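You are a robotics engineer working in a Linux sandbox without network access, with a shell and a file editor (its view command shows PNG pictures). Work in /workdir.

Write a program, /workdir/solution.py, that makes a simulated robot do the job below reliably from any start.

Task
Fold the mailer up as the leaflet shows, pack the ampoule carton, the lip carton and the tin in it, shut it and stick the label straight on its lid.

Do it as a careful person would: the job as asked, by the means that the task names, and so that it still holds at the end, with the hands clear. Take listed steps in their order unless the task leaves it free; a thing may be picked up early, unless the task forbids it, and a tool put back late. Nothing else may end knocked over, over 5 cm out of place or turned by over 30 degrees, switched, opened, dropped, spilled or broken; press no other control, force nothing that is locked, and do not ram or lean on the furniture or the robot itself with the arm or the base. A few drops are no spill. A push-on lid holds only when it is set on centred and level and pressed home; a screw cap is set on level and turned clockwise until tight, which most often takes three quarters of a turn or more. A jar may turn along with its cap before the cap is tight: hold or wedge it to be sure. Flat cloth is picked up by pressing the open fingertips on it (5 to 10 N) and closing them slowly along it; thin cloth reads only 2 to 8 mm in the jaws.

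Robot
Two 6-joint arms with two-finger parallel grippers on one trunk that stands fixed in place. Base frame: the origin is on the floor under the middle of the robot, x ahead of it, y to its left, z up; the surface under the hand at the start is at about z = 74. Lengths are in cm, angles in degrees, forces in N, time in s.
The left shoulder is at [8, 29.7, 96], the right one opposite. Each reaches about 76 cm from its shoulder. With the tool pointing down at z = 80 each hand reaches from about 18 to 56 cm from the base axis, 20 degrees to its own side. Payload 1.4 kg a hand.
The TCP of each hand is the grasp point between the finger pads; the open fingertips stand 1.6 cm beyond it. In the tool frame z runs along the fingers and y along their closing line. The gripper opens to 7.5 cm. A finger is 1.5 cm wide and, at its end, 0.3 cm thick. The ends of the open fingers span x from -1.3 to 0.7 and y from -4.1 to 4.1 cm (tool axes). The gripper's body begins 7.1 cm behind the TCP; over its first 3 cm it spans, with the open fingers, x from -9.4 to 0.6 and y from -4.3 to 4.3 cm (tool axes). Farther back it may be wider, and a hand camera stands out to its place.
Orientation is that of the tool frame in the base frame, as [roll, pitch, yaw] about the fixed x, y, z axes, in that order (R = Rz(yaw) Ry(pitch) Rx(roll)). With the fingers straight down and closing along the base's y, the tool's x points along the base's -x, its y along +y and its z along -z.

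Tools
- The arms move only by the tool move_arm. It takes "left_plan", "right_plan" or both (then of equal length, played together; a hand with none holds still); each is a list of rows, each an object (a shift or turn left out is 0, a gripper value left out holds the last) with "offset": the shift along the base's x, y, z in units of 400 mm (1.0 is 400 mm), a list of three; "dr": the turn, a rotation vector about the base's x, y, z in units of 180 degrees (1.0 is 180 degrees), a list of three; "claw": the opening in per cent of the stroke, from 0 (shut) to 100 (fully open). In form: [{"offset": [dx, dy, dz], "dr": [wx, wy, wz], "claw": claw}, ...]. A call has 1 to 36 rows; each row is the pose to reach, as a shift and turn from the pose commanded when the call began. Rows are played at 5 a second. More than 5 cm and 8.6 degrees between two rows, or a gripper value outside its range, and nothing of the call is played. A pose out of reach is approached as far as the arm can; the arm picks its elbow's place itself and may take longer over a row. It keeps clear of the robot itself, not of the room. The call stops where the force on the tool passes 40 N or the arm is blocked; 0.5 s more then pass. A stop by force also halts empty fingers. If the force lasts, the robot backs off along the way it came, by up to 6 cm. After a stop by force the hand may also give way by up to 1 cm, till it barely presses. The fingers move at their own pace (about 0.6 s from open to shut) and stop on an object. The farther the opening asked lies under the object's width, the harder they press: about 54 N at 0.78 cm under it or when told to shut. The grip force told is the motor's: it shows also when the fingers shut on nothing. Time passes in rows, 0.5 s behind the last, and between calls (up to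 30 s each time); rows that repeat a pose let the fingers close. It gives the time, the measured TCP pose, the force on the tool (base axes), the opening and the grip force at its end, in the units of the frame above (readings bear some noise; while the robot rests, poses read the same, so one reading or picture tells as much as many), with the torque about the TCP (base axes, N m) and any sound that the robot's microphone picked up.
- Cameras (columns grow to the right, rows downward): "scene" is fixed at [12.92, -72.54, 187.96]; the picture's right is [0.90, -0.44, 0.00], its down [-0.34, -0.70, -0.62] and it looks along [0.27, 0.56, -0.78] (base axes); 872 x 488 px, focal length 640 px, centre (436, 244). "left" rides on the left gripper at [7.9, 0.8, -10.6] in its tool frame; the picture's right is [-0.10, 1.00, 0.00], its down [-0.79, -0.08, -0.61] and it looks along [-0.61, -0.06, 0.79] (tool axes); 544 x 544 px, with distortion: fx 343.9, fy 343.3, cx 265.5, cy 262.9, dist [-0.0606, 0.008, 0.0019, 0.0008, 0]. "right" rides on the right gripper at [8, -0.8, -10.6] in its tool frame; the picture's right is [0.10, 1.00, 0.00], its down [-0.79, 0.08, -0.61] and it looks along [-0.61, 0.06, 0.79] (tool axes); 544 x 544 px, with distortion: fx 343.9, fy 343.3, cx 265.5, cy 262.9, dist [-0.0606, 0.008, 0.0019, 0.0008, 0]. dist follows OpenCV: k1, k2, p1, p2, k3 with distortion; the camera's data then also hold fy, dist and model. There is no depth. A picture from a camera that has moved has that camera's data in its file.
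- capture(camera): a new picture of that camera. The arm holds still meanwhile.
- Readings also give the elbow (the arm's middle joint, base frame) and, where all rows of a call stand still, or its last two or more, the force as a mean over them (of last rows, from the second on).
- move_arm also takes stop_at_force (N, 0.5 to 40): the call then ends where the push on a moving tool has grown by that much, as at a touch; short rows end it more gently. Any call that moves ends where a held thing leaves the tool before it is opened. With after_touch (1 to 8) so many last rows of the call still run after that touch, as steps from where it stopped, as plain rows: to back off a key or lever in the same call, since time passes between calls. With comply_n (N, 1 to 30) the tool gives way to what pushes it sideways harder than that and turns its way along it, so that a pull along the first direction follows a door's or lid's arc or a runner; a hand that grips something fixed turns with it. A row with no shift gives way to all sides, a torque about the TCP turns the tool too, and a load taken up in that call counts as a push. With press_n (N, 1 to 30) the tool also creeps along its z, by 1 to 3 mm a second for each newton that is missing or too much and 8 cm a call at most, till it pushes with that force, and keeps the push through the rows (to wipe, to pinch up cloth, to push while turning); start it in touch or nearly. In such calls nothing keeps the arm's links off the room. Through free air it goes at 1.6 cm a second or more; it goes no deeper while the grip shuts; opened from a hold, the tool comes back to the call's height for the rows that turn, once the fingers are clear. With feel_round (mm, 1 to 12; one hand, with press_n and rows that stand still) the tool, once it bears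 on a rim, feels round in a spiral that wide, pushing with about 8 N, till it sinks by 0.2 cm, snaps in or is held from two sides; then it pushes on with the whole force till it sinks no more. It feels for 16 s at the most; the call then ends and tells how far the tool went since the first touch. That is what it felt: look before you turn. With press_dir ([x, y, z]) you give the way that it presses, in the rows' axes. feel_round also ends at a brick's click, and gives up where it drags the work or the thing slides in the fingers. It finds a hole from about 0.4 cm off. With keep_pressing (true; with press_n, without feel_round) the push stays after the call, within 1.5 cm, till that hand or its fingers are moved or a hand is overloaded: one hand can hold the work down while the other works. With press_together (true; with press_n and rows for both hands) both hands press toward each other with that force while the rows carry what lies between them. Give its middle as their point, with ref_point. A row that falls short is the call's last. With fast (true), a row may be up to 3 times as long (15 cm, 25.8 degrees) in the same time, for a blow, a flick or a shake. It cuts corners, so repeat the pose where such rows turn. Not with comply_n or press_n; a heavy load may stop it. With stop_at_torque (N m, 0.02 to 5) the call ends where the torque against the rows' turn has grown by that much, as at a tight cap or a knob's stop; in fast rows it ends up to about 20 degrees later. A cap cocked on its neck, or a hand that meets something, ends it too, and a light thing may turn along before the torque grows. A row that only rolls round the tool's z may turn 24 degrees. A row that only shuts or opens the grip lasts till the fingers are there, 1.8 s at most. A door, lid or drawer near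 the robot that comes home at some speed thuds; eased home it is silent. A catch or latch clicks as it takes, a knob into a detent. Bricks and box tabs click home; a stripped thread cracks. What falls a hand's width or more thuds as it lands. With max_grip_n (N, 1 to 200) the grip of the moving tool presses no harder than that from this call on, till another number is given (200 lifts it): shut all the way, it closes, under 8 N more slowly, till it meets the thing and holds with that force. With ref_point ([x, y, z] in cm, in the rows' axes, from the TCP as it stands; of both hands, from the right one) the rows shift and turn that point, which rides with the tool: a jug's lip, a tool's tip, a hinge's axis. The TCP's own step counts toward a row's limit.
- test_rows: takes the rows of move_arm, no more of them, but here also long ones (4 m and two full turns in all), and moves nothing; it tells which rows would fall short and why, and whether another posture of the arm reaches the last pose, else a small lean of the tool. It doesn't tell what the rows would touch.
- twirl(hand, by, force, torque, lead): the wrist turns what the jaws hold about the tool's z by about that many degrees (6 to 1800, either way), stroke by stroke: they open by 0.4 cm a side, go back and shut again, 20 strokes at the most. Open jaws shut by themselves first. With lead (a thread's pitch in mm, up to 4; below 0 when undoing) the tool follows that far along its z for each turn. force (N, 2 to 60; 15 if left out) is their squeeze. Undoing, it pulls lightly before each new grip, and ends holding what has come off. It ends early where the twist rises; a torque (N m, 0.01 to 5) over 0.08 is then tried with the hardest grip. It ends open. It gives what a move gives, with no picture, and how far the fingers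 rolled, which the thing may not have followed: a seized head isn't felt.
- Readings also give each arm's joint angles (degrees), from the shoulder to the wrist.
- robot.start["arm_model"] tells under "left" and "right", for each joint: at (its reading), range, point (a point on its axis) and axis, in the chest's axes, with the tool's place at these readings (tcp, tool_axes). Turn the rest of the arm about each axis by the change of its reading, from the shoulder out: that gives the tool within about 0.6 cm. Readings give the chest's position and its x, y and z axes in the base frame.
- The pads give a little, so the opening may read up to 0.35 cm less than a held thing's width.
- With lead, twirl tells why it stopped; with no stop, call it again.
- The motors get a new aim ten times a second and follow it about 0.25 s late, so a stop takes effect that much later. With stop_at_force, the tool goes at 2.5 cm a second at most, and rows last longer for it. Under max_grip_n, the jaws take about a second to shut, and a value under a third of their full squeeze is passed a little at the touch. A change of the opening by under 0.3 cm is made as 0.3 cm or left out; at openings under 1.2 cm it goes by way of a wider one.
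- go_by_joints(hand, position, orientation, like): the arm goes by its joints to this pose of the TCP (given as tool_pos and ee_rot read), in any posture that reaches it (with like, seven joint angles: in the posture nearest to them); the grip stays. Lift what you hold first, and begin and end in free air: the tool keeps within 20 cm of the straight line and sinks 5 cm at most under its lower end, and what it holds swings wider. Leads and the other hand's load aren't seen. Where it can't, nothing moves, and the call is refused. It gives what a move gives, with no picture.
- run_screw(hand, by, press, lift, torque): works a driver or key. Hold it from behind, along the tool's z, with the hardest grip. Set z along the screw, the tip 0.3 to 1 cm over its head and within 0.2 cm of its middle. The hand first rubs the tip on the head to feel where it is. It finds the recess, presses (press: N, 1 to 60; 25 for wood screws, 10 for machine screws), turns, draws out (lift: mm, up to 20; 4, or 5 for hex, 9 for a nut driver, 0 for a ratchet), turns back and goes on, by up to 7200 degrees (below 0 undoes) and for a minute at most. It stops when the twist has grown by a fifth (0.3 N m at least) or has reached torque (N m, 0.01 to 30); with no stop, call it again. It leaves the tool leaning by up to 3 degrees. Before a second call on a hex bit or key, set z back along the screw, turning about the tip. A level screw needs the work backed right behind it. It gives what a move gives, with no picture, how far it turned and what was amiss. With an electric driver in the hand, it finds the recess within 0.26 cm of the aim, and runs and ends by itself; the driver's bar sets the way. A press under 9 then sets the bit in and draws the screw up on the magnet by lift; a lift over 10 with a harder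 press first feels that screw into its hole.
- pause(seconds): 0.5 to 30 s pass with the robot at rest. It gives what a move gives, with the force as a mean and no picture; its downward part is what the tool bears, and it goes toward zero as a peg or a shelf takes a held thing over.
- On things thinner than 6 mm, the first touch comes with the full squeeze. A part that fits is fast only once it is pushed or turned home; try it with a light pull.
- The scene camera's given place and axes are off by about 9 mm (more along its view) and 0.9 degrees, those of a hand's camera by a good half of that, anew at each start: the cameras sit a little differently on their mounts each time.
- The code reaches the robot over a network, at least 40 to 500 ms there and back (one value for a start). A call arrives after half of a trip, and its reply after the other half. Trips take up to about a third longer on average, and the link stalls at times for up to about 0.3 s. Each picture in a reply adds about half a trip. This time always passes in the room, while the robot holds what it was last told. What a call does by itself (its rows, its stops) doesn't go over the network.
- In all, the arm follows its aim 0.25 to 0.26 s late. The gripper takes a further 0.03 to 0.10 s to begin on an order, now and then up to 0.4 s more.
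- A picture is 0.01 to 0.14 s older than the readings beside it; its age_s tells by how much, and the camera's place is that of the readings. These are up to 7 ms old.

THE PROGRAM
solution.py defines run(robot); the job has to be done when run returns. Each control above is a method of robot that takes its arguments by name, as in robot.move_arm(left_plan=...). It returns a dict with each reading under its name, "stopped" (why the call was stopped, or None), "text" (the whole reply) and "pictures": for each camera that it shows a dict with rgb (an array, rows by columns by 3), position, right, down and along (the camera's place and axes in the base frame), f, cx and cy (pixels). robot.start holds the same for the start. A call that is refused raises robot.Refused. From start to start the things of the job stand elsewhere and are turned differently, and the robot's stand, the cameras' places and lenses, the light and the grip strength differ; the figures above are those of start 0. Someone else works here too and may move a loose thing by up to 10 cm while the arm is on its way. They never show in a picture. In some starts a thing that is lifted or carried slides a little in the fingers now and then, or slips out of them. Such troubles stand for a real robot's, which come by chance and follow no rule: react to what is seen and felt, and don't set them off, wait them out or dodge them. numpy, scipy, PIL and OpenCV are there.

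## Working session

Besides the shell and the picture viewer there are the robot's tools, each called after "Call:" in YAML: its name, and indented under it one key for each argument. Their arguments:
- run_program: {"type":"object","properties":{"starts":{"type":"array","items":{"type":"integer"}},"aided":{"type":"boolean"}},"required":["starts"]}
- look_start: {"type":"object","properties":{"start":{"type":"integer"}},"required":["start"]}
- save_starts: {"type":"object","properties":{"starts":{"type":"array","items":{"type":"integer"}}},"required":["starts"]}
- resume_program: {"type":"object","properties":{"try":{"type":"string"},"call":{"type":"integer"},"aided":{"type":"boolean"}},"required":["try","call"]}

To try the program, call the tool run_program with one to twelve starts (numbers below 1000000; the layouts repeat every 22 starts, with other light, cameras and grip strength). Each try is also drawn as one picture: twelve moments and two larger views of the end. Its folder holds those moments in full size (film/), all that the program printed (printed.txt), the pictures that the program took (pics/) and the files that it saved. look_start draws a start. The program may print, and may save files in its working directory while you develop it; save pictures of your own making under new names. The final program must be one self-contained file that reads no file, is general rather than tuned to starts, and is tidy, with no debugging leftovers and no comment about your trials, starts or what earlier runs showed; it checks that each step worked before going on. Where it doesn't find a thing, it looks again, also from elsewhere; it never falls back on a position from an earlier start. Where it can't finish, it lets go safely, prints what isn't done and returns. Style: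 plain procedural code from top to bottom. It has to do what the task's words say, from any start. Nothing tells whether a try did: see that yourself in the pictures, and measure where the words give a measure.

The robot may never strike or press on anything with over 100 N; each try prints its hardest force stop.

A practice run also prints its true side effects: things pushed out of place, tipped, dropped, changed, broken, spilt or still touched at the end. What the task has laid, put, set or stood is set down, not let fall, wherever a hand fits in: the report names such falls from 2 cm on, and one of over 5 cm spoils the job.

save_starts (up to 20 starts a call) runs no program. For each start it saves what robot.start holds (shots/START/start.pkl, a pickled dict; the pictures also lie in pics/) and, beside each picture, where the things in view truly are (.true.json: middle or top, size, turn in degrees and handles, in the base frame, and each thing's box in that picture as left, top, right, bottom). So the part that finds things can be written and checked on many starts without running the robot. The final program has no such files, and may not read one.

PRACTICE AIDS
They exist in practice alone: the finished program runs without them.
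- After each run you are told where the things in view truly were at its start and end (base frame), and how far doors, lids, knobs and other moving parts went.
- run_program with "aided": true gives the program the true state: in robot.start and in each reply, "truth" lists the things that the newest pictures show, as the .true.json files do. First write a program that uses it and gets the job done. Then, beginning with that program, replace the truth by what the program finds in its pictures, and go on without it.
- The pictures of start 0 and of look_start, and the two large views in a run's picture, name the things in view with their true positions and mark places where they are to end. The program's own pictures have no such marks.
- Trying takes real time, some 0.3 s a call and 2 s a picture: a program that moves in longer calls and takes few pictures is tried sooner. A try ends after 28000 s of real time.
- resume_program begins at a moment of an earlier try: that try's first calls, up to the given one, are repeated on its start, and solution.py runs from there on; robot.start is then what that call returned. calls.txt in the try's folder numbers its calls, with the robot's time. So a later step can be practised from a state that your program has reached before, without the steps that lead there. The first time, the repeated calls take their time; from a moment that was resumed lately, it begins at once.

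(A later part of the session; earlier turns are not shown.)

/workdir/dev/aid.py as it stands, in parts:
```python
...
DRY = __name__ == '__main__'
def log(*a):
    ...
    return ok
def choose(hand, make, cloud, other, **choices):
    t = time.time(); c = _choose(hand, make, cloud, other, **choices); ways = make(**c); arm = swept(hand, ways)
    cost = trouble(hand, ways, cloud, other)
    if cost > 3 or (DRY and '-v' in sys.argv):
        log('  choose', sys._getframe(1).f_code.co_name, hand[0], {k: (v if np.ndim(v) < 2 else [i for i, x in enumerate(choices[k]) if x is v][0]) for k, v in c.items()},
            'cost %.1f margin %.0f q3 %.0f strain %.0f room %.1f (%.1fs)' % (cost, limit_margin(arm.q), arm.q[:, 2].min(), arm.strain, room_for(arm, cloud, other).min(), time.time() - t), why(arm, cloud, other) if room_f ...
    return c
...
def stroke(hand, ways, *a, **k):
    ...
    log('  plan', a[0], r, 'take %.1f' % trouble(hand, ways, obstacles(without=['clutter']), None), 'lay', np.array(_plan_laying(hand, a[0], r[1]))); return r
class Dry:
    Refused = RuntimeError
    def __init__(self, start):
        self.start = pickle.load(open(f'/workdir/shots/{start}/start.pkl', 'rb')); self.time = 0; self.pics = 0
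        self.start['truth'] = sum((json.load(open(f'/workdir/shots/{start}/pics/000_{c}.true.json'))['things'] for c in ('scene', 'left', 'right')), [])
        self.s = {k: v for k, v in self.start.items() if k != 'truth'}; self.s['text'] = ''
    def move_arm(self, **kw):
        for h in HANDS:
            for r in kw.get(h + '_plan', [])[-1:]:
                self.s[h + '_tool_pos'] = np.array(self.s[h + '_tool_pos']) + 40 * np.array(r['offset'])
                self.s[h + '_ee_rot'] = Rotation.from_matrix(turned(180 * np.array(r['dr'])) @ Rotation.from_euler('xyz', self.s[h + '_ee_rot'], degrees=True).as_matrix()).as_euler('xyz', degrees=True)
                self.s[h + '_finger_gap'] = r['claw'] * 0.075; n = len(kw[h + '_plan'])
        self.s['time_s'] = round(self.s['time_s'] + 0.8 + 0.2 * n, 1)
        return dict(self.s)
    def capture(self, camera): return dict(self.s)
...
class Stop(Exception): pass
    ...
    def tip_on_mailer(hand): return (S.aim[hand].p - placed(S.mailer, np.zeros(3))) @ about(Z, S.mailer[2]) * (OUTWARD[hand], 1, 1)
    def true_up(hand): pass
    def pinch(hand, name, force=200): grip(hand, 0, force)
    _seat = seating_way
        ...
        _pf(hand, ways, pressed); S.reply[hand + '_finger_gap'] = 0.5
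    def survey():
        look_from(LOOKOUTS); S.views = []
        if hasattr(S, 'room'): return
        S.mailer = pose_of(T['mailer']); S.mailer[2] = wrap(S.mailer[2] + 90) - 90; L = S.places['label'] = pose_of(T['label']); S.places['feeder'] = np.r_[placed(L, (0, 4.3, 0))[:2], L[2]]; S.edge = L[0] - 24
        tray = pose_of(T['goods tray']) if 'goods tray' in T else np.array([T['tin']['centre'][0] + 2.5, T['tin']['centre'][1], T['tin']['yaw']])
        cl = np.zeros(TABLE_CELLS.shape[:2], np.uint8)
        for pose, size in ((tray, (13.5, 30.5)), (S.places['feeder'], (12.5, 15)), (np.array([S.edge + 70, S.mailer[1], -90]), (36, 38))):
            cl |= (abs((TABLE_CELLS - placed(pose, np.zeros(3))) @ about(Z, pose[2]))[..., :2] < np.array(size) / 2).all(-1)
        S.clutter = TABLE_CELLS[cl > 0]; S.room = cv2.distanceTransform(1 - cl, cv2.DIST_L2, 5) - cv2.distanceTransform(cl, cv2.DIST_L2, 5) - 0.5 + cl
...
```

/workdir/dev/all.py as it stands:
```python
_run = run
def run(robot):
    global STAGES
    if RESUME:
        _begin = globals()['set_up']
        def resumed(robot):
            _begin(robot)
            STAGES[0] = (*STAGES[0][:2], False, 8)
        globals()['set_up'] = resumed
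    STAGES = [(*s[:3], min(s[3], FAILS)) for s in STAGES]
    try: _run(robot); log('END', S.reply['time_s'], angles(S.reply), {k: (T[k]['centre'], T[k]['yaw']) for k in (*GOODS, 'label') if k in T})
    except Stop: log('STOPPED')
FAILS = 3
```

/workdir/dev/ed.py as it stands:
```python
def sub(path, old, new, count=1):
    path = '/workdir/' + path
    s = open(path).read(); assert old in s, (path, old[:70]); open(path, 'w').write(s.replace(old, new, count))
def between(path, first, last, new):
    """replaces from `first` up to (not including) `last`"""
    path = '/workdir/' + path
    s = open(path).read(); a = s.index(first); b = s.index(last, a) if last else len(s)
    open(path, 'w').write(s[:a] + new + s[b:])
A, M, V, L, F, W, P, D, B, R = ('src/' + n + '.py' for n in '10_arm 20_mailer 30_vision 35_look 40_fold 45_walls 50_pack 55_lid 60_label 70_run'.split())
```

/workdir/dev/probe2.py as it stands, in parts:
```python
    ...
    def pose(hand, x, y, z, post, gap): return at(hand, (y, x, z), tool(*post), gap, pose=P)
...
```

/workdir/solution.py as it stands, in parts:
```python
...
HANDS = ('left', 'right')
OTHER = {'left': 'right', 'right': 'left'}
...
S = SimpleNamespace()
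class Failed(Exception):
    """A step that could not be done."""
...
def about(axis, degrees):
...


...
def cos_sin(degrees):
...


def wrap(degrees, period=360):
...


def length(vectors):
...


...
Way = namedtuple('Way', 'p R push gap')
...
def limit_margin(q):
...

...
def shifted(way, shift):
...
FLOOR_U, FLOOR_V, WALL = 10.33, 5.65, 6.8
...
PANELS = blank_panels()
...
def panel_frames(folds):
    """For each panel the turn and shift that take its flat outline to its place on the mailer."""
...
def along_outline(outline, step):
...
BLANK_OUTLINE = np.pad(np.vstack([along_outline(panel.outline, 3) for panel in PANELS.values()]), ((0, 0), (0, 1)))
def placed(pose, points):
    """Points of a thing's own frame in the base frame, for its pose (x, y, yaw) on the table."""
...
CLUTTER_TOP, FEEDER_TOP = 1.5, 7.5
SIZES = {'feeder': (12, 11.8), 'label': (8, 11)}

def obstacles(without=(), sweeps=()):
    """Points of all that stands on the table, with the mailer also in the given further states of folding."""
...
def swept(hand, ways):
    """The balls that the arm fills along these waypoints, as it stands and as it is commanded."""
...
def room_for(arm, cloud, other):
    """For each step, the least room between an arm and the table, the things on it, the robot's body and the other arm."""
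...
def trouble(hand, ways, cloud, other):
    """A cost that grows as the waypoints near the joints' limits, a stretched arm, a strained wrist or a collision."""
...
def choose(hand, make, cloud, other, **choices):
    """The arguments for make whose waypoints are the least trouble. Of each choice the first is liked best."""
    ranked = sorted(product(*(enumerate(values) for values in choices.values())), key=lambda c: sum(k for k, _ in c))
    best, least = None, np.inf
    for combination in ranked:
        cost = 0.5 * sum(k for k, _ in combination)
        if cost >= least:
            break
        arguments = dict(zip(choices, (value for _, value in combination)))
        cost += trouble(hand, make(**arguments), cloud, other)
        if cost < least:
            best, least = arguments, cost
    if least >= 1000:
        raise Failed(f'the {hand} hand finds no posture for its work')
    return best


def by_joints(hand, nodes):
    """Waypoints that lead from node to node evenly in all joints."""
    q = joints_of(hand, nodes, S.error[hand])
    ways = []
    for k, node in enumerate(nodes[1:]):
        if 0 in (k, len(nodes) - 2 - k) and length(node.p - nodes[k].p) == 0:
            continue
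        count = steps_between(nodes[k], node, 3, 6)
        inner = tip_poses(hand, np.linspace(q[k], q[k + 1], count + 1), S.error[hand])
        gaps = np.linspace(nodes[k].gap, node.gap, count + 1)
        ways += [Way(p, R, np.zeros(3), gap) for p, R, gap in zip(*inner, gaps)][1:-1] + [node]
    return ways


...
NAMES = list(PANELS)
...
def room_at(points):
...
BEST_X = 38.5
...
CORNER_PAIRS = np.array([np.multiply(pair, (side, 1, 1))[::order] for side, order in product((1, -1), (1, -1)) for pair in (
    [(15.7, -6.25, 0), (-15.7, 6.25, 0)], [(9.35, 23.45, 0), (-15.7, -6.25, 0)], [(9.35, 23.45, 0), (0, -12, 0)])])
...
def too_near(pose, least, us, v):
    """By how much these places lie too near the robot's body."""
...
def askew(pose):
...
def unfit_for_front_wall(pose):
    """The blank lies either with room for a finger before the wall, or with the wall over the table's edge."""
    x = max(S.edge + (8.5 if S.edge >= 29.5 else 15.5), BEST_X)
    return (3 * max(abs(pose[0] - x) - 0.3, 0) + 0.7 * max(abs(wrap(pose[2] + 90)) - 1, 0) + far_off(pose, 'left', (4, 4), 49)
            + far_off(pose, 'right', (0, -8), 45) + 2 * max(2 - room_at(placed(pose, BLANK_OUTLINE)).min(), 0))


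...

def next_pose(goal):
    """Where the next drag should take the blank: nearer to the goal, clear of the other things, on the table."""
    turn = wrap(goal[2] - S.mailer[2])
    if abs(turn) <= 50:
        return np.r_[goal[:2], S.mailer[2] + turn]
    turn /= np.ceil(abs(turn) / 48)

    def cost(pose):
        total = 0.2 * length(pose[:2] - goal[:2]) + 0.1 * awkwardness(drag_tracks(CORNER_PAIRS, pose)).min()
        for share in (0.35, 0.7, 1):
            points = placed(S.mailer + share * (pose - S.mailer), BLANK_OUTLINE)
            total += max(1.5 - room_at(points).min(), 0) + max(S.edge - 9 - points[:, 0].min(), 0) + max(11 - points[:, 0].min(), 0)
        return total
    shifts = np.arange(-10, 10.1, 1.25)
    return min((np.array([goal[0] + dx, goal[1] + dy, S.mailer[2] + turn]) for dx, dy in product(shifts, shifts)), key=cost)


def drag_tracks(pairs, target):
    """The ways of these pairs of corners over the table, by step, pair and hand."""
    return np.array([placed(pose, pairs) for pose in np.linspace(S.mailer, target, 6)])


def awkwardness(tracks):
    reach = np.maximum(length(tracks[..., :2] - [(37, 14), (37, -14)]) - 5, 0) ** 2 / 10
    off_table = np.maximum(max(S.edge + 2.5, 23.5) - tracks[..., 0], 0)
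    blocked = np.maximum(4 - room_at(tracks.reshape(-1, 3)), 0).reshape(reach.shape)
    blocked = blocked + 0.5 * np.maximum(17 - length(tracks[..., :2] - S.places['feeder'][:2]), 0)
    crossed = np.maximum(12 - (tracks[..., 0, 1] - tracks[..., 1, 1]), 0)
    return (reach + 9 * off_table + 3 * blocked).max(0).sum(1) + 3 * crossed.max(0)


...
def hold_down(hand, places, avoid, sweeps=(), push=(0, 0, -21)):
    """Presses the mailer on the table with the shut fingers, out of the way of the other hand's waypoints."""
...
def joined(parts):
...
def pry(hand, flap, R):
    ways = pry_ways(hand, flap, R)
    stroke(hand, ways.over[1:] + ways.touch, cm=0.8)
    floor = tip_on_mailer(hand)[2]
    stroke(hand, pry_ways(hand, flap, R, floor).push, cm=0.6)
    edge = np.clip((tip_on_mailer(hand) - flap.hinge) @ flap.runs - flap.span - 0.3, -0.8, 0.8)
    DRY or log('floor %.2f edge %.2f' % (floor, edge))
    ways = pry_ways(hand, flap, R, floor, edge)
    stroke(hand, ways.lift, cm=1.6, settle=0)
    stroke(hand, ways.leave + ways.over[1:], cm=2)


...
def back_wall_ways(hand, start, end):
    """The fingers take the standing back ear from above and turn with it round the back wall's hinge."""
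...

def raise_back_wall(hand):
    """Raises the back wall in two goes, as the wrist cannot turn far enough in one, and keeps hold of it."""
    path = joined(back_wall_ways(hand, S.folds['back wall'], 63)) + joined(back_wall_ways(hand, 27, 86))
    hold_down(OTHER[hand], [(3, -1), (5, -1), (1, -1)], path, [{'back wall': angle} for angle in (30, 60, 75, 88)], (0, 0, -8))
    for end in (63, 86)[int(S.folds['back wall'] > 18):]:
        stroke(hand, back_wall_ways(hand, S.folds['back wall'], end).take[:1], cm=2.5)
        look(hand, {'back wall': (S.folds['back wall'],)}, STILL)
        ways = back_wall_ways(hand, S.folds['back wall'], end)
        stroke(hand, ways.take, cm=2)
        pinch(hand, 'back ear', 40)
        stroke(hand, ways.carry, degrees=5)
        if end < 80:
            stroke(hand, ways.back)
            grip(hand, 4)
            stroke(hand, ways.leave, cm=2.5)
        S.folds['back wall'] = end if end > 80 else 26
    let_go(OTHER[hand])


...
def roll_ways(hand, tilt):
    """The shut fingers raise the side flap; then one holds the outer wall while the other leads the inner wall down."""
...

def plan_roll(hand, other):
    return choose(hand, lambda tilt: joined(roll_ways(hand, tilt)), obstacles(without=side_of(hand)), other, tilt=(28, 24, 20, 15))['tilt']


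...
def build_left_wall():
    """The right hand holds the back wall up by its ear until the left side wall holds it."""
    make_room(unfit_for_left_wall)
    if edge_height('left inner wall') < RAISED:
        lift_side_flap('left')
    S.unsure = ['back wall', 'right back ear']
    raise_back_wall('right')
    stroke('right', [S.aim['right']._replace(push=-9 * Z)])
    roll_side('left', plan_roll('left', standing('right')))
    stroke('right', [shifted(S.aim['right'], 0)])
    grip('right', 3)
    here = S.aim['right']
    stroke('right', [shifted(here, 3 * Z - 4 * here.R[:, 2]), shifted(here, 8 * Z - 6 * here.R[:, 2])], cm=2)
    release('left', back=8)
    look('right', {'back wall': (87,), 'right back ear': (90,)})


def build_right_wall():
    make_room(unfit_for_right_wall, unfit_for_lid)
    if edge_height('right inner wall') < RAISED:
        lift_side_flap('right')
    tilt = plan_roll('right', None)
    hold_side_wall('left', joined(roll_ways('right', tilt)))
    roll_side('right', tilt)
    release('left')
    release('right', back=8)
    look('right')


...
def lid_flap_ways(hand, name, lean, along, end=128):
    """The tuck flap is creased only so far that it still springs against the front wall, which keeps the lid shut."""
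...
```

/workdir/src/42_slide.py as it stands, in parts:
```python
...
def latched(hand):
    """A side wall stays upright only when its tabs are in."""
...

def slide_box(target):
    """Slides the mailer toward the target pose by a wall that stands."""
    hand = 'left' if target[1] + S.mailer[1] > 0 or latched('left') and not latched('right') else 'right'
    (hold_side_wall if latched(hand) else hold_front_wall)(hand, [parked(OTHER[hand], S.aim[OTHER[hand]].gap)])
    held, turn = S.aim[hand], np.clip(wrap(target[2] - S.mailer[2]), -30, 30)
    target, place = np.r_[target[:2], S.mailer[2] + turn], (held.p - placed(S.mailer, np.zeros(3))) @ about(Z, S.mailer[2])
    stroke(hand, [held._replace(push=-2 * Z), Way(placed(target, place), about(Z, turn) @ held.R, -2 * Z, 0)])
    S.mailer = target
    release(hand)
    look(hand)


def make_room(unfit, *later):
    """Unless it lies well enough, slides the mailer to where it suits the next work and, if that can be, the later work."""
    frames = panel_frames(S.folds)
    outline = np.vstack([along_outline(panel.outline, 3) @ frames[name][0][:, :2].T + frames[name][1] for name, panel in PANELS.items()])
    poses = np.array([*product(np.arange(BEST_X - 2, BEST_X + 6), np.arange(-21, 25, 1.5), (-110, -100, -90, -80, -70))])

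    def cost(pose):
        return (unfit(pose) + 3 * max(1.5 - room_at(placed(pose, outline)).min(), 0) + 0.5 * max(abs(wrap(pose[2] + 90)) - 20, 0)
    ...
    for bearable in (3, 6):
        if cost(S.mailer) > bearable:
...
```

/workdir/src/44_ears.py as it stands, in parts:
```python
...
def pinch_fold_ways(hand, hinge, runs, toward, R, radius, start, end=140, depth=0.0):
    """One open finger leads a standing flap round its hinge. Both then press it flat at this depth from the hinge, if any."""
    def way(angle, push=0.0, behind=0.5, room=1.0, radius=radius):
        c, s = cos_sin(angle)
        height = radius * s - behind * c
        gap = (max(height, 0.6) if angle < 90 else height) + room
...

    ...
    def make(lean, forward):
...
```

View /workdir/v/a.png

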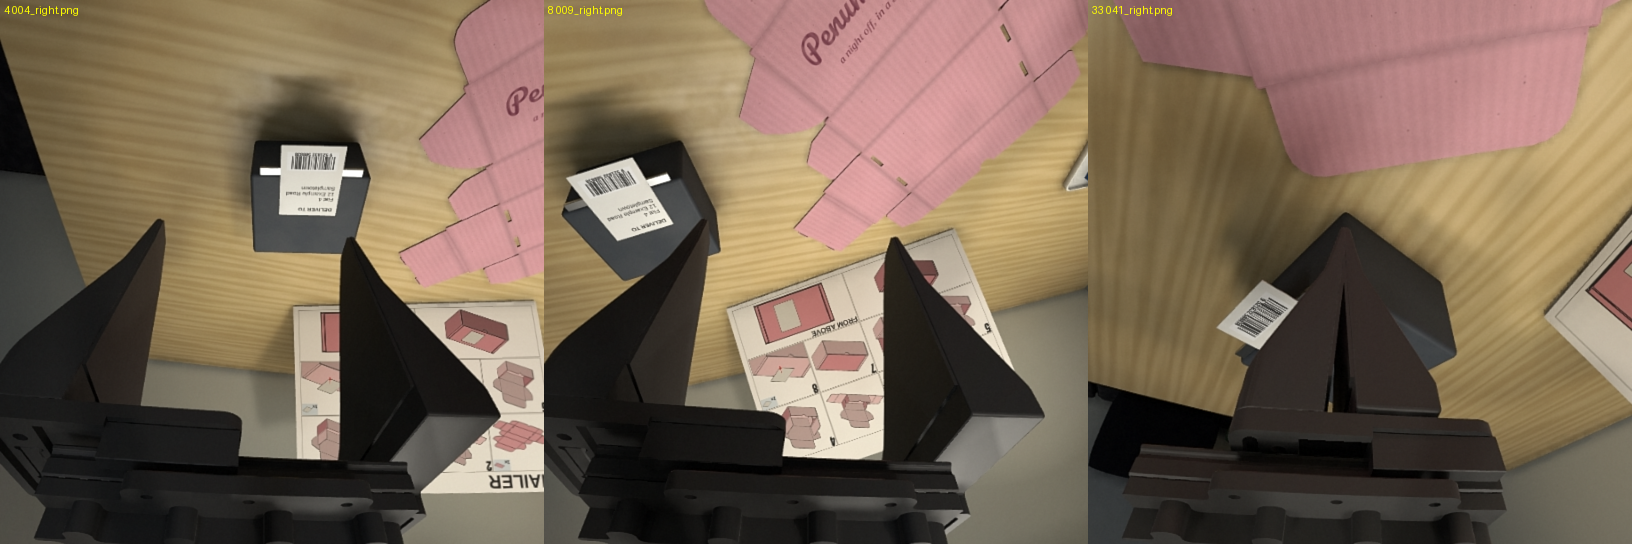

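```bash
cd /workdir && cp -r src old/src_ctx15a && grep -n "obstacles(" src/50_pack.py src/60_label.py && cat src/60_label.py src/50_pack.py
```

```text
src/50_pack.py:61:    cloud, other = obstacles(without=['clutter']), swept(OTHER[hand], [parked(OTHER[hand], FULL_GAP)])
src/50_pack.py:69:    cloud, options = obstacles(without=['clutter']), []
src/60_label.py:35:    cloud = obstacles(without=['lid', 'label'])
src/60_label.py:44:                        obstacles(), None, forward=(0, 10, 20), back=(6, 9))
src/60_label.py:51:    cloud, options = obstacles(without=['label', 'feeder']), []
src/60_label.py:102:    travel('left', watching(**choose('left', watching, obstacles(), standing('right'), lean=(10, 20, 30), u=(-3, -6), v=(3, 5)))[0])
src/60_label.py:113:    chosen = choose('left', pinning, obstacles(without=['lid']), swept('right', ways.down + ways.leave), lean=(25, 35, 45, 55), yaw=(0, -15, -30))
src/60_label.py:127:    R = choose('left', lambda R: [on_label(u, v, R, 0, 7) for u, v in product((-2, 2), (-3.3, 3.3))], obstacles(without=['lid']), None,


# ---------------------------------------------------------------- the label

LABEL_U, LID_TOP = 2.1, WALL + CARD
# How the right hand holds the label by its faces: its yaw and spin, and the fingertips' place on the label.
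Hold = namedtuple('Hold', 'yaw spin u v')


def at_label(pose, height, hold, tilt, gap, ahead=0.0, back=0.0):
    R = about(X, -tilt) @ tool(0, 90, -hold.yaw, hold.spin)
    level = R[:, 2] * (1, 1, 0)
    return at('right', (hold.u, hold.v + ahead, height) - back * level / length(level), R, gap, pose=pose)


def label_taking_ways(hold, tilt):
    return [at_label(S.places['label'], FEEDER_TOP + up, hold, tilt, gap, back=back)
            for gap, back, up in ((4, 4, 0.5), (4, 0, 0.3), (0, 0, 0.3), (0, 0, 6))]


def label_place():
    return np.array([*placed(S.mailer, (LABEL_U, 0, 0))[:2], S.mailer[2]])


def label_laying_ways(hold, tilt):
    """The label's far edge meets the lid first, and the fingers come down in an arc about it."""
    def way(angle, gap=0.0, back=0.0, up=0.0):
        c, s = np.multiply(cos_sin(angle), LABEL_HALF[1] - hold.v)
        return at_label(label_place(), LID_TOP + s + up, hold, tilt, gap, LABEL_HALF[1] - hold.v - c, back)
    return SimpleNamespace(over=[way(tilt + 5, up=3), way(tilt + 5, up=1.3)], down=[way(angle) for angle in np.linspace(tilt + 5, 7, 6)],
                           leave=[way(7, 1), way(7, 1, 3), way(7, 1, 3, 6)])


def plan_label_laying(hold):
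    cloud = obstacles(without=['lid', 'label'])
    return min((trouble('right', joined(label_laying_ways(hold, tilt)), cloud, None) + 0.08 * tilt, tilt) for tilt in (30, 40, 50))


def take_label():
    """Looks at the label from close by, pinches the end that stands out from the feeder and peels it off."""
    for _ in range(3):
        before = S.places['label']
        chosen = choose('right', lambda forward, back: [at('right', (0, -back, 17), tool(0, forward), FULL_GAP, pose=(*before[:2], -90))],
                        obstacles(), None, forward=(0, 10, 20), back=(6, 9))
        arrive({'right': at('right', (0, -chosen['back'], 17), tool(0, chosen['forward']), FULL_GAP, pose=(*before[:2], -90)),
                'left': parked('left', 0)})
        if not find_label([picture('right')]):
            raise Failed('the label is no longer where it was')
        if length(S.places['label'][:2] - before[:2]) < 3:
            break
    cloud, options = obstacles(without=['label', 'feeder']), []
    for yaw, spin in product((0, 20, -20, 40, -40), (90, -90)):
        hold = Hold(yaw, spin, 1.7 * cos_sin(yaw)[1], 1.3 - LABEL_HALF[1])
        cost, tilt = min((trouble('right', label_taking_ways(hold, tilt), cloud, None) + 0.15 * max(tilt, 22), tilt) for tilt in (15, 22, 30, 40))
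        options.append((cost + plan_label_laying(hold)[0] + 0.03 * abs(yaw), hold, tilt))
    _, hold, tilt = min(options)
    ways = label_taking_ways(hold, tilt)
    travel('right', ways[0])
    stroke('right', ways[1:2])
    stroke('right', ways[2:3], settle=3, max_grip_n=200)
    S.held['right'], S.load['right'] = hold, np.array([(-1.5, 0, 4, 2), (1.5, 0, 4, 2)])
    stroke('right', ways[3:], carrying=True)


def label_in_hand(view, hold):
    """The hold that a picture of the label in the right hand shows, or None. The label droops a little."""
    tips, spread = as_true('right', reading('right')), np.array([6, 0.6, 0.6, 5])

    def corners(change):
        yaw, u, v, droop = change + (hold.yaw, hold.u, hold.v, 5)
        return tips.p + (LABEL_CORNERS - (u, v, 0)) @ (tips.R @ tool(0, 90, -yaw, hold.spin).T @ about(X, -droop)).T

    def misses(change, pixels):
        return misses_of(view, corners(change), pixels)
    for patch in patches(view.colours['white'], 600, 4):
        pixels = own_outline(view, patch)
        pixels = pixels[misses(np.zeros(4), pixels) < 60]
        if len(pixels) > 80:
            change = least_squares(lambda change: np.r_[misses(change, pixels), 4 * change / spread], np.zeros(4),
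                                   x_scale=spread, loss='soft_l1').x
            if (abs(misses(change, pixels)) < 4).mean() > 0.6:
                return Hold(hold.yaw + change[0], hold.spin, hold.u + change[1], hold.v + change[2])
    return None


def on_label(u, v, R, up=0.0, force=0.0, gap=0.0):
    return at('left', (-u, v, LID_TOP + dip(R) + up), R, gap, (0, 0, -force), pose=label_place())


def lay_label():
    """The left hand looks how the label sits in the right one, and pins its far end while the right hand draws out."""
    tilt = plan_label_laying(S.held['right'])[1]
    ways = label_laying_ways(S.held['right'], tilt)

    def watching(lean, u, v):
        return [on_label(u, v, tool(lean, 0, 0, 90), 12, gap=FULL_GAP)]

    def pinning(lean, yaw):
        R = tool(lean, 0, yaw, 90)
        return [on_label(-5, 2.5, R, 7), on_label(0, 2.5, R, 2.5), on_label(0, 2.5, R, 0.5), on_label(0, 2.5, R, 0, 6)]
    travel('right', ways.over[0], carrying=True)
    travel('left', watching(**choose('left', watching, obstacles(), standing('right'), lean=(10, 20, 30), u=(-3, -6), v=(3, 5)))[0])
    S.load['right'] = NO_LOAD
    hold = label_in_hand(look('left'), S.held['right'])
    if hold is None:
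        if find_label(look_from(LOOKOUTS[:1])):
            forget_load('right')
            raise Failed('the label stayed on the feeder')
        travel('right', ways.over[0])
    else:
        ways = label_laying_ways(hold, tilt)
    stroke('right', ways.over, carrying=True)
    chosen = choose('left', pinning, obstacles(without=['lid']), swept('right', ways.down + ways.leave), lean=(25, 35, 45, 55), yaw=(0, -15, -30))
    travel('left', pinning(**chosen)[0])
    stroke('right', ways.down, cm=0.6)
    stroke('left', pinning(**chosen)[1:])
    forget_load('right')
    S.label_laid = True
    stroke('right', ways.leave, cm=0.6)
    stroke('left', pinning(**chosen)[2:0:-1])


def press_label():
    """Dabs the label down all over, and looks whether it lies straight in its place."""
    park('right')
    dabs = ((0.8, 0), (0.1, 0), (0, 7), (0, 7), (0.1, 0), (0.8, 0))
    R = choose('left', lambda R: [on_label(u, v, R, 0, 7) for u, v in product((-2, 2), (-3.3, 3.3))], obstacles(without=['lid']), None,
               R=[tool(lean, 0, 0, 90) for lean in (25, 35, 15)])['R']
    travel('left', on_label(0, 3.3, R, 2.5))
    stroke('left', [on_label(u, v, R, *dab) for u, v in product((0, -2, 2), np.linspace(3.3, -3.3, 6)) for dab in dabs])
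    let_go('left')
    travel('left', on_label(-4, 0, tool(10, 0, 0, 90), 12, gap=FULL_GAP))
    view = look('left', {'lid': (91, 70)})
    fits = [fitted_body(view, LABEL_CORNERS + LID_TOP * Z, patch) for patch in patches(view.colours['white'], 600, 4)]
    pose, share = max([(None, 0), *fits], key=lambda pair: pair[1])
    if share < 0.3 or length(pose[:2] - label_place()[:2]) > 2 or abs(wrap(pose[2] - S.mailer[2], 180)) > 6:
        print('The label is not seen to lie straight in its place.')
    S.label_pressed = True


def label_next():
    """Takes the next step with the label. Tells whether there was one left."""
    if S.label_pressed:
        return False
    if S.label_laid:
        press_label()
    elif S.held:
        lay_label()
    else:
        take_label()
    return True


# ---------------------------------------------------------------- packing

STACK_V = 0.7


def stack_height():
    return CARD + sum(GOODS[name][2] for name in S.packed)


def inside_by(name, pose):
    """By how much one of the goods keeps within the room that the lid's flaps leave in the box."""
    u, v, _ = ((placed(pose, body_of(name, 0)) - placed(S.mailer, np.zeros(3))) @ about(Z, S.mailer[2])).T
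    return min(8.6 - abs(u).max(), v.min() + 4.4, 5.9 - v.max())


def sighting(views, name):
    """Where these views show one of the goods, in the box or outside it: its pose and the height of its underside; or None."""
    for bottom in (stack_height(), TRAY_FLOOR):
        pose = find_good(views, name, bottom)
        if pose is not None and (inside_by(name, pose) > -3) == (bottom != TRAY_FLOOR):
            return pose, bottom
    return None


def search_for(name):
    seen = sighting(S.views, name)
    if not seen:
        arrive({'left': at('left', (4, -1, 17), tool(12, 0, 0, 90), FULL_GAP), 'right': parked('right', FULL_GAP)})
        seen = sighting([look('left')], name) or sighting(look_from(LOOKOUTS + FURTHER_LOOKOUTS), name)
    if not seen:
        raise Failed(f'the {name} is not to be seen')
    return seen


def on_thing(hand, pose, bottom, hold, tilt, gap, up=0.0, down=0.0):
    """A waypoint with the fingers across a thing's width. The hold is the hand's lean and its place along the thing."""
    R = about(X, tilt) @ tool(hold[0], spin=90)
    place = (hold[1], -0.6 * up * np.tan(np.radians(tilt)), bottom + 0.3 + dip(R) + 2.4 * abs(R[2, 1]) + up)
    return at(hand, place, R, gap, (0, 0, -down), pose=pose)


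def taking_ways(hand, name, pose, bottom, hold, turn, tilt):
    wide = min(GOODS[name][1] + 1.8, FULL_GAP)
    return [on_thing(hand, pose + (0, 0, turn), bottom, hold, tilt, gap, up)
            for gap, up in ((wide, 8), (wide, 2.2), (wide, 0), (0, 0), (0, 8.5))]


def laying_ways(hand, name, hold, turn, tilt):
    width, level = GOODS[name][1], stack_height()
    pose = np.array([*placed(S.mailer, (0, STACK_V, 0))[:2], S.mailer[2] + turn])
    return [on_thing(hand, pose, level, hold, tilt, gap, up, down) for gap, up, down in
            ((width, 9 - level, 0), (width, 1.2, 0), (width, -0.15, 2), (width + 0.8, 0, 0), (width + 0.8, 9.5 - level, 0))]


def plan_laying(hand, name, hold):
    """The least trouble that laying a thing in the box can be with this hold, and the turn and tilt for that."""
    long, wide = GOODS[name][:2]
    turns = (0, -10, 10, 180, 170, 190) if long > wide else (90, 270, 0, 180, 45, 315)
    cloud, other = obstacles(without=['clutter']), swept(OTHER[hand], [parked(OTHER[hand], FULL_GAP)])
    return min((trouble(hand, laying_ways(hand, name, hold, turn, tilt), cloud, other) + 0.2 * abs(tilt) + 0.25 * abs(wrap(turn, 45)), turn, tilt)
               for turn, tilt in product(turns, (0, 6, -6, 12, -12)))


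def plan_taking(name, pose, bottom):
    """The hand, the hold, and the turn and tilt for taking a thing, that are the least trouble from here into the box."""
    long, wide = GOODS[name][:2]
    cloud, options = obstacles(without=['clutter']), []
    for hand, hold in product(HANDS, product((25, 35, 45, 15, 0), {0, 0.33 * (long - wide)})):
        if hand == 'left' or min(options)[0] > 25:
            take = min((trouble(hand, taking_ways(hand, name, pose, bottom, hold, turn, tilt), cloud, None) + 0.6 * abs(tilt), turn, tilt)
                       for turn, tilt in product(range(0, 360, 180 if long > wide else 30), (0, 7, -7)))
            if take[0] < 1000:
                take = (take[0] + plan_laying(hand, name, hold)[0] + 0.5 * hold[1] + 0.02 * abs(hold[0] - 25), *take[1:])
            options.append((take[0], hand, hold, *take[1:]))
    if min(options)[0] >= 1000:
        raise Failed(f'the {name} is out of reach')
    return min(options)[1:]


def take_good(name, pose, bottom):
    """Looks at the thing again from right above it, as it may have been moved, and picks it up."""
    long, wide = GOODS[name][:2]
    for _ in range(3):
        hand, hold, turn, tilt = plan_taking(name, pose, bottom)
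        arrive({hand: taking_ways(hand, name, pose, bottom, hold, turn, tilt)[0], OTHER[hand]: parked(OTHER[hand], FULL_GAP)})
        seen = sighting([picture(hand)], name)
        if not seen:
            raise Failed(f'the {name} is no longer where it was')
        change, bottom = np.r_[seen[0][:2] - pose[:2], wrap(seen[0][2] - pose[2], 180) * (long > wide)], seen[1]
        pose = pose + change
        if (abs(change) < (2, 2, 8)).all():
            break
    ways = taking_ways(hand, name, pose, bottom, hold, turn, tilt)
    stroke(hand, ways[:2], cm=2.5, settle=0)
    stroke(hand, ways[2:3], cm=0.8)
    grip(hand, 0, force=22, wait=0.6)
    if abs(reading(hand).gap - wide) > 0.7:
        raise Failed(f'the {hand} hand missed the {name}')
    S.held[hand] = hold
    S.load[hand] = np.c_[np.outer(np.linspace(-1, 1, 3) * (long - wide) / 2 - hold[1], about(Y, hold[0])[:, 0]), np.full(3, wide / 2)]
    stroke(hand, ways[4:], cm=2, carrying=True)


def lay_good(hand, name):
    hold = S.held[hand]
    turn, tilt = plan_laying(hand, name, hold)[1:]
    travel(hand, laying_ways(hand, name, hold, turn, tilt)[0]._replace(gap=0), carrying=True)
    look(hand)
    ways = laying_ways(hand, name, hold, turn, tilt)
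    stroke(hand, [way._replace(gap=0) for way in ways[:2]], cm=2, carrying=True)
    stroke(hand, [ways[2]._replace(gap=0)], cm=0.5, settle=2, carrying=True)
    forget_load(hand)
    grip(hand, ways[3].gap)
    stroke(hand, ways[3:], cm=2)
    return look(hand)


def pack_next():
    """Lays the next of the goods on the stack in the box. Tells whether there was one left."""
    if len(S.packed) == len(GOODS):
        return False
    name = list(GOODS)[len(S.packed)]
    if not S.held:
        seen = search_for(name)
        if inside_by(name, seen[0]) > 0:
            S.packed.append(name)
            return True
        if not S.packed:
            make_room(unfit_for_lid)
        take_good(name, *seen)
    seen = sighting([lay_good(next(iter(S.held)), name)], name)
    if not seen or inside_by(name, seen[0]) < 0:
        raise Failed(f'the {name} is not seen to lie well in the box')
    S.packed.append(name)
    return True
```

```bash
cd /workdir && cat > /tmp/e1.py <<'E'
import sys; sys.path.insert(0,'dev')
from ed import *
SL='src/42_slide.py'; EA='src/44_ears.py'
between(M,'def choose(hand, make','    return best\n','''def cheapest(candidates, rough, further, most=None):
    """The candidate with the least sum of a rough cost and a further one that takes long to work out, and that sum."""
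    best, least = None, np.inf
    for cost, candidate in sorted(((rough(candidate), candidate) for candidate in candidates), key=lambda pair: pair[0])[:most]:
        if cost >= least:
            break
        cost += further(candidate)
        if cost < least:
            best, least = candidate, cost
    return best, least


def choose(hand, make, cloud, other, **choices):
    """The arguments for make whose waypoints are the least trouble. Of each choice the first is liked best."""
    def arguments(ranks):
        return {name: values[rank] for (name, values), rank in zip(choices.items(), ranks)}
    best, least = cheapest(product(*(range(len(values)) for values in choices.values())), lambda ranks: 0.5 * sum(ranks),
                           lambda ranks: trouble(hand, make(**arguments(ranks)), cloud, other))
    if least >= 1000:
        raise Failed(f'the {hand} hand finds no posture for its work')
    return arguments(best)
''') if 0 else None
s=open(M).read()
a=s.index('def choose(hand, make'); b=s.index('def by_joints')
s=s[:a]+'''def cheapest(candidates, rough, further, most=None):
    """The candidate with the least sum of a rough cost and a further one that takes long to work out, and that sum."""
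    best, least = None, np.inf
    for cost, candidate in sorted(((rough(candidate), candidate) for candidate in candidates), key=lambda pair: pair[0])[:most]:
        if cost >= least:
            break
        cost += further(candidate)
        if cost < least:
            best, least = candidate, cost
    return best, least


def choose(hand, make, cloud, other, **choices):
    """The arguments for make whose waypoints are the least trouble. Of each choice the first is liked best."""
    def arguments(ranks):
        return {name: values[rank] for (name, values), rank in zip(choices.items(), ranks)}
    best, least = cheapest(product(*(range(len(values)) for values in choices.values())), lambda ranks: 0.5 * sum(ranks),
                           lambda ranks: trouble(hand, make(**arguments(ranks)), cloud, other))
    if least >= 1000:
        raise Failed(f'the {hand} hand finds no posture for its work')
    return arguments(best)


'''+s[b:]
a=s.index('    best, least = None, np.inf\n    for first, last in sorted'); b=s.index('    true_up(hand)\n')
s=s[:a]+'''
    def route(first, last):
        return by_joints(hand, [here, shifted(here, first), shifted(goal, last), goal])

    def crowding(pair):
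        arm = swept(hand, [here, *route(*pair)])
        if limit_margin(arm.q) <= -2:
            return np.inf
        room = room_for(arm, cloud, other)
        return (np.maximum(3 - room, 0) ** 2).sum() + 30 * max(0.5 - room.min(), 0) + max(3 - limit_margin(arm.q), 0)
    best = cheapest(product(detours, detours), lambda pair: 0.15 * length(np.array(pair)).sum(), crowding)[0]
    if best is None:
        raise Failed(f'the {hand} hand finds no way to its work')
    stroke(hand, route(*best), cm=4, degrees=8, **options)
'''+s[b:]
s=s.replace("SIZES = {'feeder': (12, 11.8), 'label': (8, 11)}","SIZES = {'feeder': (13.5, 13.3), 'label': (8.5, 11)}")
open(M,'w').write(s)

s=open(SL).read()
a=s.index('def make_room')
s=s[:a]+'''def make_room(unfit, *later, strokes=()):
    """Unless it lies well enough, slides the mailer to where it suits the next work and, if that can be, the later work.

    Each of the strokes of the next work is a hand and the lists of waypoints that it may choose from.
    """
    frames, cloud, first = panel_frames(S.folds), obstacles(without=NAMES[1:]), S.mailer
    outline = np.vstack([along_outline(panel.outline, 3) @ frames[name][0][:, :2].T + frames[name][1] for name, panel in PANELS.items()])
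    poses = np.array([*product(np.arange(BEST_X - 2, BEST_X + 6), np.arange(-21, 25, 1.5), (-110, -100, -90, -80, -70))])

    def rough(pose):
        return (unfit(pose) + 3 * max(1.5 - room_at(placed(pose, outline)).min(), 0) + 0.5 * max(abs(wrap(pose[2] + 90)) - 20, 0)
                + 4 * too_near(pose, S.edge + (0 if latched('right') else 2), (-FLOOR_U, FLOOR_U), -FLOOR_V))

    def hampered(pose):
        return sum(min(trouble(hand, [moved(way, first, pose) for way in ways], cloud, None) for ways in options) for hand, options in strokes)
    for bearable in (3, 6):
        cost = rough(S.mailer) + hampered(S.mailer)
        if cost > bearable:
            best = cheapest(poses, lambda pose: rough(pose) + min(0.4 * sum(other(pose) for other in later), 4) + askew(pose), hampered, 150)[0]
            if cost > rough(best) + hampered(best) + bearable:
                slide_box(best)
'''
s=s.replace('''    held, turn = S.aim[hand], np.clip(wrap(target[2] - S.mailer[2]), -30, 30)
    target, place = np.r_[target[:2], S.mailer[2] + turn], (held.p - placed(S.mailer, np.zeros(3))) @ about(Z, S.mailer[2])
    stroke(hand, [held._replace(push=-2 * Z), Way(placed(target, place), about(Z, turn) @ held.R, -2 * Z, 0)])
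''','''    held, target = S.aim[hand]._replace(push=-2 * Z), np.r_[target[:2], S.mailer[2] + np.clip(wrap(target[2] - S.mailer[2]), -30, 30)]
    stroke(hand, [held, moved(held, S.mailer, target)])
''')
s=s.replace('''def slide_box(target):''','''def moved(way, pose, target):
    """A waypoint that has gone along with the mailer from one pose to another."""
    turn = about(Z, target[2] - pose[2])
    return Way(placed(target, np.zeros(3)) + turn @ (way.p - placed(pose, np.zeros(3))), turn @ way.R, turn @ way.push, way.gap)


def slide_box(target):''')
open(SL,'w').write(s)

sub(EA,'''    def way(angle, push=0.0, behind=0.5, room=1.0, radius=radius):
        c, s = cos_sin(angle)
''','''    def way(angle, push=0.0, behind=0.5, room=1.0, radius=radius):
        (c, s), radius = cos_sin(angle), min(radius, np.interp(angle, (30, 90), (radius, 4.2)))
''')

sub(W,'''def raise_back_wall(hand):
    """Raises the back wall in two goes, as the wrist cannot turn far enough in one, and keeps hold of it."""
    path = joined(back_wall_ways(hand, S.folds['back wall'], 63)) + joined(back_wall_ways(hand, 27, 86))
    hold_down(OTHER[hand], [(3, -1), (5, -1), (1, -1)], path, [{'back wall': angle} for angle in (30, 60, 75, 88)], (0, 0, -8))
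''','''def back_wall_path(hand):
    return joined(back_wall_ways(hand, min(S.folds['back wall'], 27), 63)) + joined(back_wall_ways(hand, 27, 86))


def raise_back_wall(hand):
    """Raises the back wall in two goes, as the wrist cannot turn far enough in one, and keeps hold of it."""
    hold_down(OTHER[hand], [(3, -1), (5, -1), (1, -1)], back_wall_path(hand), [{'back wall': angle} for angle in (30, 60, 75, 88)], (0, 0, -8))
''')
sub(W,'''def plan_roll(hand, other):''','''def roll_strokes(hand):
    return hand, [joined(roll_ways(hand, tilt)) for tilt in (28, 18)]


def plan_roll(hand, other):''')
sub(W,'''    make_room(unfit_for_left_wall)
''','''    survey()
    make_room(unfit_for_left_wall, strokes=[('right', [back_wall_path('right')]), roll_strokes('left')])
''')
sub(W,'''    make_room(unfit_for_right_wall, unfit_for_lid)
''','''    survey()
    make_room(unfit_for_right_wall, unfit_for_lid, strokes=[roll_strokes('right')])
''')
sub(D,'''    make_room(unfit_for_lid)
''','''    make_room(unfit_for_lid, strokes=[(hand, [joined(lid_flap_ways(hand, hand + ' wing', 60, 4.6))]) for hand in HANDS])
''')
between(F,'def next_pose(goal):','def drag_tracks','') if 0 else None
s=open(F).read()
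a=s.index('def next_pose'); b=s.index('def drag_tracks')
s=s[:a]+'''def blank_room(pose):
    return room_at(placed(pose, BLANK_OUTLINE)).min()


def next_pose(goal):
    """Where the next drag should take the blank: nearer to the goal, clear of the other things, on the table."""
    turn = wrap(goal[2] - S.mailer[2])
    goal = np.r_[goal[:2], S.mailer[2] + turn]
    rooms = [blank_room(pose) for pose in np.linspace(S.mailer, goal, 6)]
    if abs(turn) <= 15 or abs(turn) <= 50 and min(rooms) > min(rooms[0], rooms[-1], 2.5) - 1:
        return goal
    turn /= max(np.ceil(abs(turn) / 48), 2)

    def cost(pose):
        total = 0.2 * length(pose[:2] - goal[:2]) + 0.2 * awkwardness(drag_tracks(CORNER_PAIRS, pose)).min()
        for passed in np.linspace(S.mailer, pose, 5)[1:]:
            nearest = placed(passed, BLANK_OUTLINE)[:, 0].min()
            total += 2 * max(3 - blank_room(passed), 0) + max(S.edge - 9 - nearest, 0) + max(11 - nearest, 0)
        return total
    shifts = np.arange(-12.5, 12.6, 1.25)
    return min((np.array([goal[0] + dx, goal[1] + dy, S.mailer[2] + turn]) for dx, dy in product(shifts, shifts)), key=cost)


'''+s[b:]
s=s.replace("2 * max(2 - room_at(placed(pose, BLANK_OUTLINE)).min(), 0))","2 * max(2 - blank_room(pose), 0))")
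s=s.replace("blocked = blocked + 0.5 * np.maximum(17 - length(tracks[..., :2] - S.places['feeder'][:2]), 0)","blocked = blocked + np.maximum(17 - length(tracks[..., :2] - S.places['feeder'][:2]), 0)")
s=s.replace("    DRY or log('floor %.2f edge %.2f' % (floor, edge))\n","")
open(F,'w').write(s)
E
python3 /tmp/e1.py && grep -n "^NAMES" src/*.py && python3 - <<'E'
s=open('/workdir/dev/aid.py').read()
s=s.replace("class Dry:\n","""_drag, _make_room = drag, make_room
def drag(target):
    log('  drag', S.mailer, '->', target, 'room', np.array([blank_room(p) for p in np.linspace(S.mailer, target, 5)])); _drag(target)
def make_room(unfit, *later, strokes=()):
    t = time.process_time(); m = S.mailer; _make_room(unfit, *later, strokes=strokes)
    if strokes: log('  room', unfit.__name__, m, '->', S.mailer, 'unfit %.1f (%.0f s)' % (unfit(S.mailer), time.process_time() - t))
class Dry:
""")
open('/workdir/dev/aid.py','w').write(s)
E
(dev/mk dev/all.py -d 6 10 11 > /tmp/d1.txt &  sleep 3; cp solution.py /tmp/s2.py; for k in 12 20 15; do echo "--- $k"; python3 /tmp/s2.py $k | grep -v " cap "; done > /tmp/d2.txt 2>&1; wait); cut -c1-190 /tmp/d1.txt /tmp/d2.txt | grep -v "^  plan\|sight\|END\|PRINT The l"
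```

```text
src/30_vision.py:138:NAMES = list(PANELS)
--- start 6
  drag [ 49.  -19.3 -46. ] -> [ 37. -11. -90.] room [2.7 3.1 3.5 2.5 1.5]
  drag [ 36.3  -10.52 -92.56] -> [ 37. -11. -90.] room [0.9 0.9 1.5 1.5 1.5]
> fold_front_ear_right [ 37.64 -11.45 -87.64] 
> slide_box [ 37.64 -11.45 -87.64] (array([ 40.5, -18. , -90. ]),)
> slide_box [ 40.5 -18.  -90. ] (array([ 40.5, -12. , -80. ]),)
> slide_box [ 40.5 -12.  -80. ] (array([ 40.5, -21. , -90. ]),)
  room unfit_for_left_wall [ 40.5 -12.  -80. ] -> [ 40.5 -21.  -90. ] unfit 14.2 (1 s)
> slide_box [ 40.5 -21.  -90. ] (array([ 40.5,  -6. , -90. ]),)
  room unfit_for_right_wall [ 40.5 -21.  -90. ] -> [ 40.5  -6.  -90. ] unfit 1.8 (1 s)
> slide_box [ 40.5  -6.  -90. ] (array([ 38.5,  -1.5, -90. ]),)
  TRAVEL left lay_good room -1.1 margin 26 cloud -1.1 ball 55 row 17/28 at [-9.  7. 18.] table 10.5 beam 14.2 arm 18.5
  room unfit_for_lid [ 38.5  -1.5 -90. ] -> [ 38.5  -1.5 -90. ] unfit 0.4 (2 s)
dry ok 805.0 s 351 calls 94 looks
--- start 10
  drag [  41.5   10.  -222. ] -> [  36.    14.5 -178. ] room [5.5 4.5 3.7 4.5 5.5]
  drag [  35.64   14.8  -175.09] -> [  36.     12.   -132.54] room [6.5  5.7  4.7  4.89 3.5 ]
  drag [  36.03   11.8  -129.57] -> [ 38.5   7.  -90. ] room [2.5 2.5 1.5 0.5 0.5]
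> fold_front_ear_right [ 38.7    6.61 -86.83] 
> slide_box [ 38.7    6.61 -86.83] (array([ 37.5,   6. , -90. ]),)
> slide_box [ 37.5   6.  -90. ] (array([ 37.5,   7.5, -90. ]),)
> slide_box [ 37.5   7.5 -90. ] (array([  36.5,    4.5, -100. ]),)
  room unfit_for_left_wall [ 37.5   7.5 -90. ] -> [  36.5    4.5 -100. ] unfit 0.0 (1 s)
  TRAVEL right arrive room -0.1 margin 9 cloud 5.5 ball 47 row 7/18 at [13.  6. 16.] table 12.6 beam -0.1 arm 22.6
> slide_box [  36.5    4.5 -100. ] (array([ 36.5,  19.5, -90. ]),)
  room unfit_for_right_wall [  36.5    4.5 -100. ] -> [ 36.5  19.5 -90. ] unfit 3.1 (2 s)
  choose hold_down l {'place': (3, 0), 'lean': 20, 'forward': 10, 'turn': (25, 90)} cost 3.8 margin 32 q3 132 strain 15 room 0.7 (3.8s) cloud 0.7 ball 19 row 4/8 at [-1.  7. 20.] table 7.3 b
> slide_box [ 36.5  19.5 -90. ] (array([ 36.5,   7.5, -80. ]),)
  room unfit_for_lid [ 36.5   7.5 -80. ] -> [ 36.5   7.5 -80. ] unfit 13.3 (2 s)
  choose plan_lid_flap r {'lean': 60, 'along': 4.6} cost 3.2 margin 22 q3 66 strain 2 room 0.7 (0.1s) cloud 0.7 ball 38 row 5/50 at [29.  7.  8.] table 8.5 beam 21.5
  TRAVEL right lay_label room 1.0 margin 19 cloud 1.0 ball 55 row 0/20 at [35. -0.  8.] table 14.1 beam 8.8 arm 3.0
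dry ok 828.2 s 358 calls 98 looks
--- start 11
  drag [  47.5    4.  -219. ] -> [  39.      4.75 -176.  ] room [2.3 0.9 2.7 2.3 3.5]
  drag [  38.43    4.8  -173.1 ] -> [  45.25    6.   -131.55] room [3.5 3.7 3.5 3.1 2.5]
  drag [  45.74    6.09 -128.55] -> [  37.75   -4.   -109.27] room [1.5 2.3 3.1 2.7 2.3]
  drag [  37.17   -4.73 -107.88] -> [ 39.  -4. -90.] room [2.3 1.5 1.5 0.9 0.5]
> fold_front_ear_right [ 39.35  -3.86 -86.6 ] 
> slide_box [ 39.35  -3.86 -86.6 ] (array([  40.5,    1.5, -110. ]),)
> slide_box [  40.5    1.5 -110. ] (array([  40.5,   -6. , -100. ]),)
  room unfit_for_left_wall [  40.5    1.5 -110. ] -> [  40.5   -6.  -100. ] unfit 0.0 (1 s)
> slide_box [  40.5   -6.  -100. ] (array([ 38.5,  12. , -80. ]),)
  room unfit_for_right_wall [  40.5   -6.  -100. ] -> [ 38.5  12.  -80. ] unfit 0.0 (1 s)
> slide_box [ 38.5  12.  -80. ] (array([ 38.5,   3. , -90. ]),)
  room unfit_for_lid [ 38.5   3.  -90. ] -> [ 38.5   3.  -90. ] unfit 1.5 (0 s)
dry ok 816.8 s 355 calls 100 looks
--- 12
  drag [ 47.5   3.6 -51. ] -> [ 38.75   4.75 -70.5 ] room [3.5  3.5  3.7  4.89 5.5 ]
  drag [ 37.78   4.88 -72.66] -> [ 40.  -4. -90.] room [4.5 4.5 4.7 5.7 2.3]
  choose hold_down l {'place': (6.4, 4.7), 'lean': 48, 'forward': -10, 'turn': (0, 45)} cost 3.9 margin 33 q3 63 strain 19 room 1.0 (3.4s) cloud 6.5 ball 38 row 4/8 at [-15.  -6.   5.] table
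> fold_front_ear_right [ 40.22  -4.86 -91.69] 
> slide_box [ 40.22  -4.86 -91.69] (array([  41.5,   -1.5, -100. ]),)
  room unfit_for_left_wall [  41.5   -1.5 -100. ] -> [  41.5   -1.5 -100. ] unfit 2.1 (0 s)
> slide_box [  41.5   -1.5 -100. ] (array([ 39.5,  -6. , -90. ]),)
  room unfit_for_right_wall [  41.5   -1.5 -100. ] -> [ 39.5  -6.  -90. ] unfit 1.0 (1 s)
> slide_box [ 39.5  -6.  -90. ] (array([ 37.5,   0. , -90. ]),)
  room unfit_for_lid [ 37.5   0.  -90. ] -> [ 37.5   0.  -90. ] unfit 2.1 (0 s)
dry ok 773.6 s 334 calls 90 looks
--- 20
  drag [47.5  1.1  9. ] -> [ 38.5   0.  -24. ] room [0.5 2.5 4.5 5.5 6.5]
  drag [ 37.65  -0.1  -27.11] -> [ 38.5    5.   -58.55] room [5.5  6.5  5.5  5.29 4.5 ]
  drag [ 38.58   5.5  -61.64] -> [ 38.5   5.  -90. ] room [4.5 3.5 3.5 3.5 3.1]
> fold_front_ear_right [ 38.49   4.94 -93.42] 
> slide_box [ 38.49   4.94 -93.42] (array([  38.5,    0. , -100. ]),)
  room unfit_for_left_wall [ 38.49   4.94 -93.42] -> [  38.5    0.  -100. ] unfit 0.0 (1 s)
> slide_box [  38.5    0.  -100. ] (array([ 36.5,  18. , -90. ]),)
  room unfit_for_right_wall [  38.5    0.  -100. ] -> [ 36.5  18.  -90. ] unfit 0.8 (2 s)
  choose hold_down l {'place': (3, 0), 'lean': 20, 'forward': 10, 'turn': (25, 90)} cost 3.5 margin 33 q3 131 strain 15 room 0.8 (2.9s) cloud 0.8 ball 19 row 4/8 at [-1.  7. 20.] table 7.3 b
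> slide_box [ 36.5  18.  -90. ] (array([ 36.5,   7.5, -80. ]),)
  TRAVEL left lay_good room -0.2 margin 29 cloud -0.2 ball 55 row 15/25 at [-9.  7. 18.] table 15.4 beam 12.7 arm 22.3
  room unfit_for_lid [ 36.5   7.5 -80. ] -> [ 36.5   7.5 -80. ] unfit 8.8 (2 s)
dry ok 791.6 s 340 calls 94 looks
--- 15
  drag [  39.1   -0.8 -144. ] -> [  36.   -3. -117.] room [0.5 1.7 3.5 3.5 3.5]
  drag [  35.64   -3.26 -113.83] -> [ 38.5  -3.  -90. ] room [3.5 1.5 1.5 0.5 0.5]
  drag [ 38.91  -2.96 -86.59] -> [ 38.5  -3.  -90. ] room [-0.5 -0.5  0.5  0.5  0.5]
> fold_front_ear_right [ 38.1   -3.04 -93.33] 
> slide_box [ 38.1   -3.04 -93.33] (array([  36.5,   -1.5, -100. ]),)
> slide_box [  36.5   -1.5 -100. ] (array([  36.5,   -4.5, -100. ]),)
  room unfit_for_left_wall [  36.5   -1.5 -100. ] -> [  36.5   -4.5 -100. ] unfit 0.0 (1 s)
  TRAVEL right arrive room -0.1 margin 4 cloud 3.1 ball 47 row 3/18 at [13.  6. 16.] table 12.6 beam -0.1 arm 31.7
> slide_box [  36.5   -4.5 -100. ] (array([ 38.5,   9. , -80. ]),)
  room unfit_for_right_wall [  36.5   -4.5 -100. ] -> [ 38.5   9.  -80. ] unfit 1.5 (2 s)
> slide_box [ 38.5   9.  -80. ] (array([ 38.5,   1.5, -90. ]),)
  room unfit_for_lid [ 38.5   1.5 -90. ] -> [ 38.5   1.5 -90. ] unfit 0.0 (0 s)
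  TRAVEL right take_label room 0.8 margin 9 cloud 0.8 ball 39 row 17/18 at [45. -2.  6.] table 3.7 beam 4.0 arm 50.7
dry ok 791.4 s 349 calls 96 looks
```

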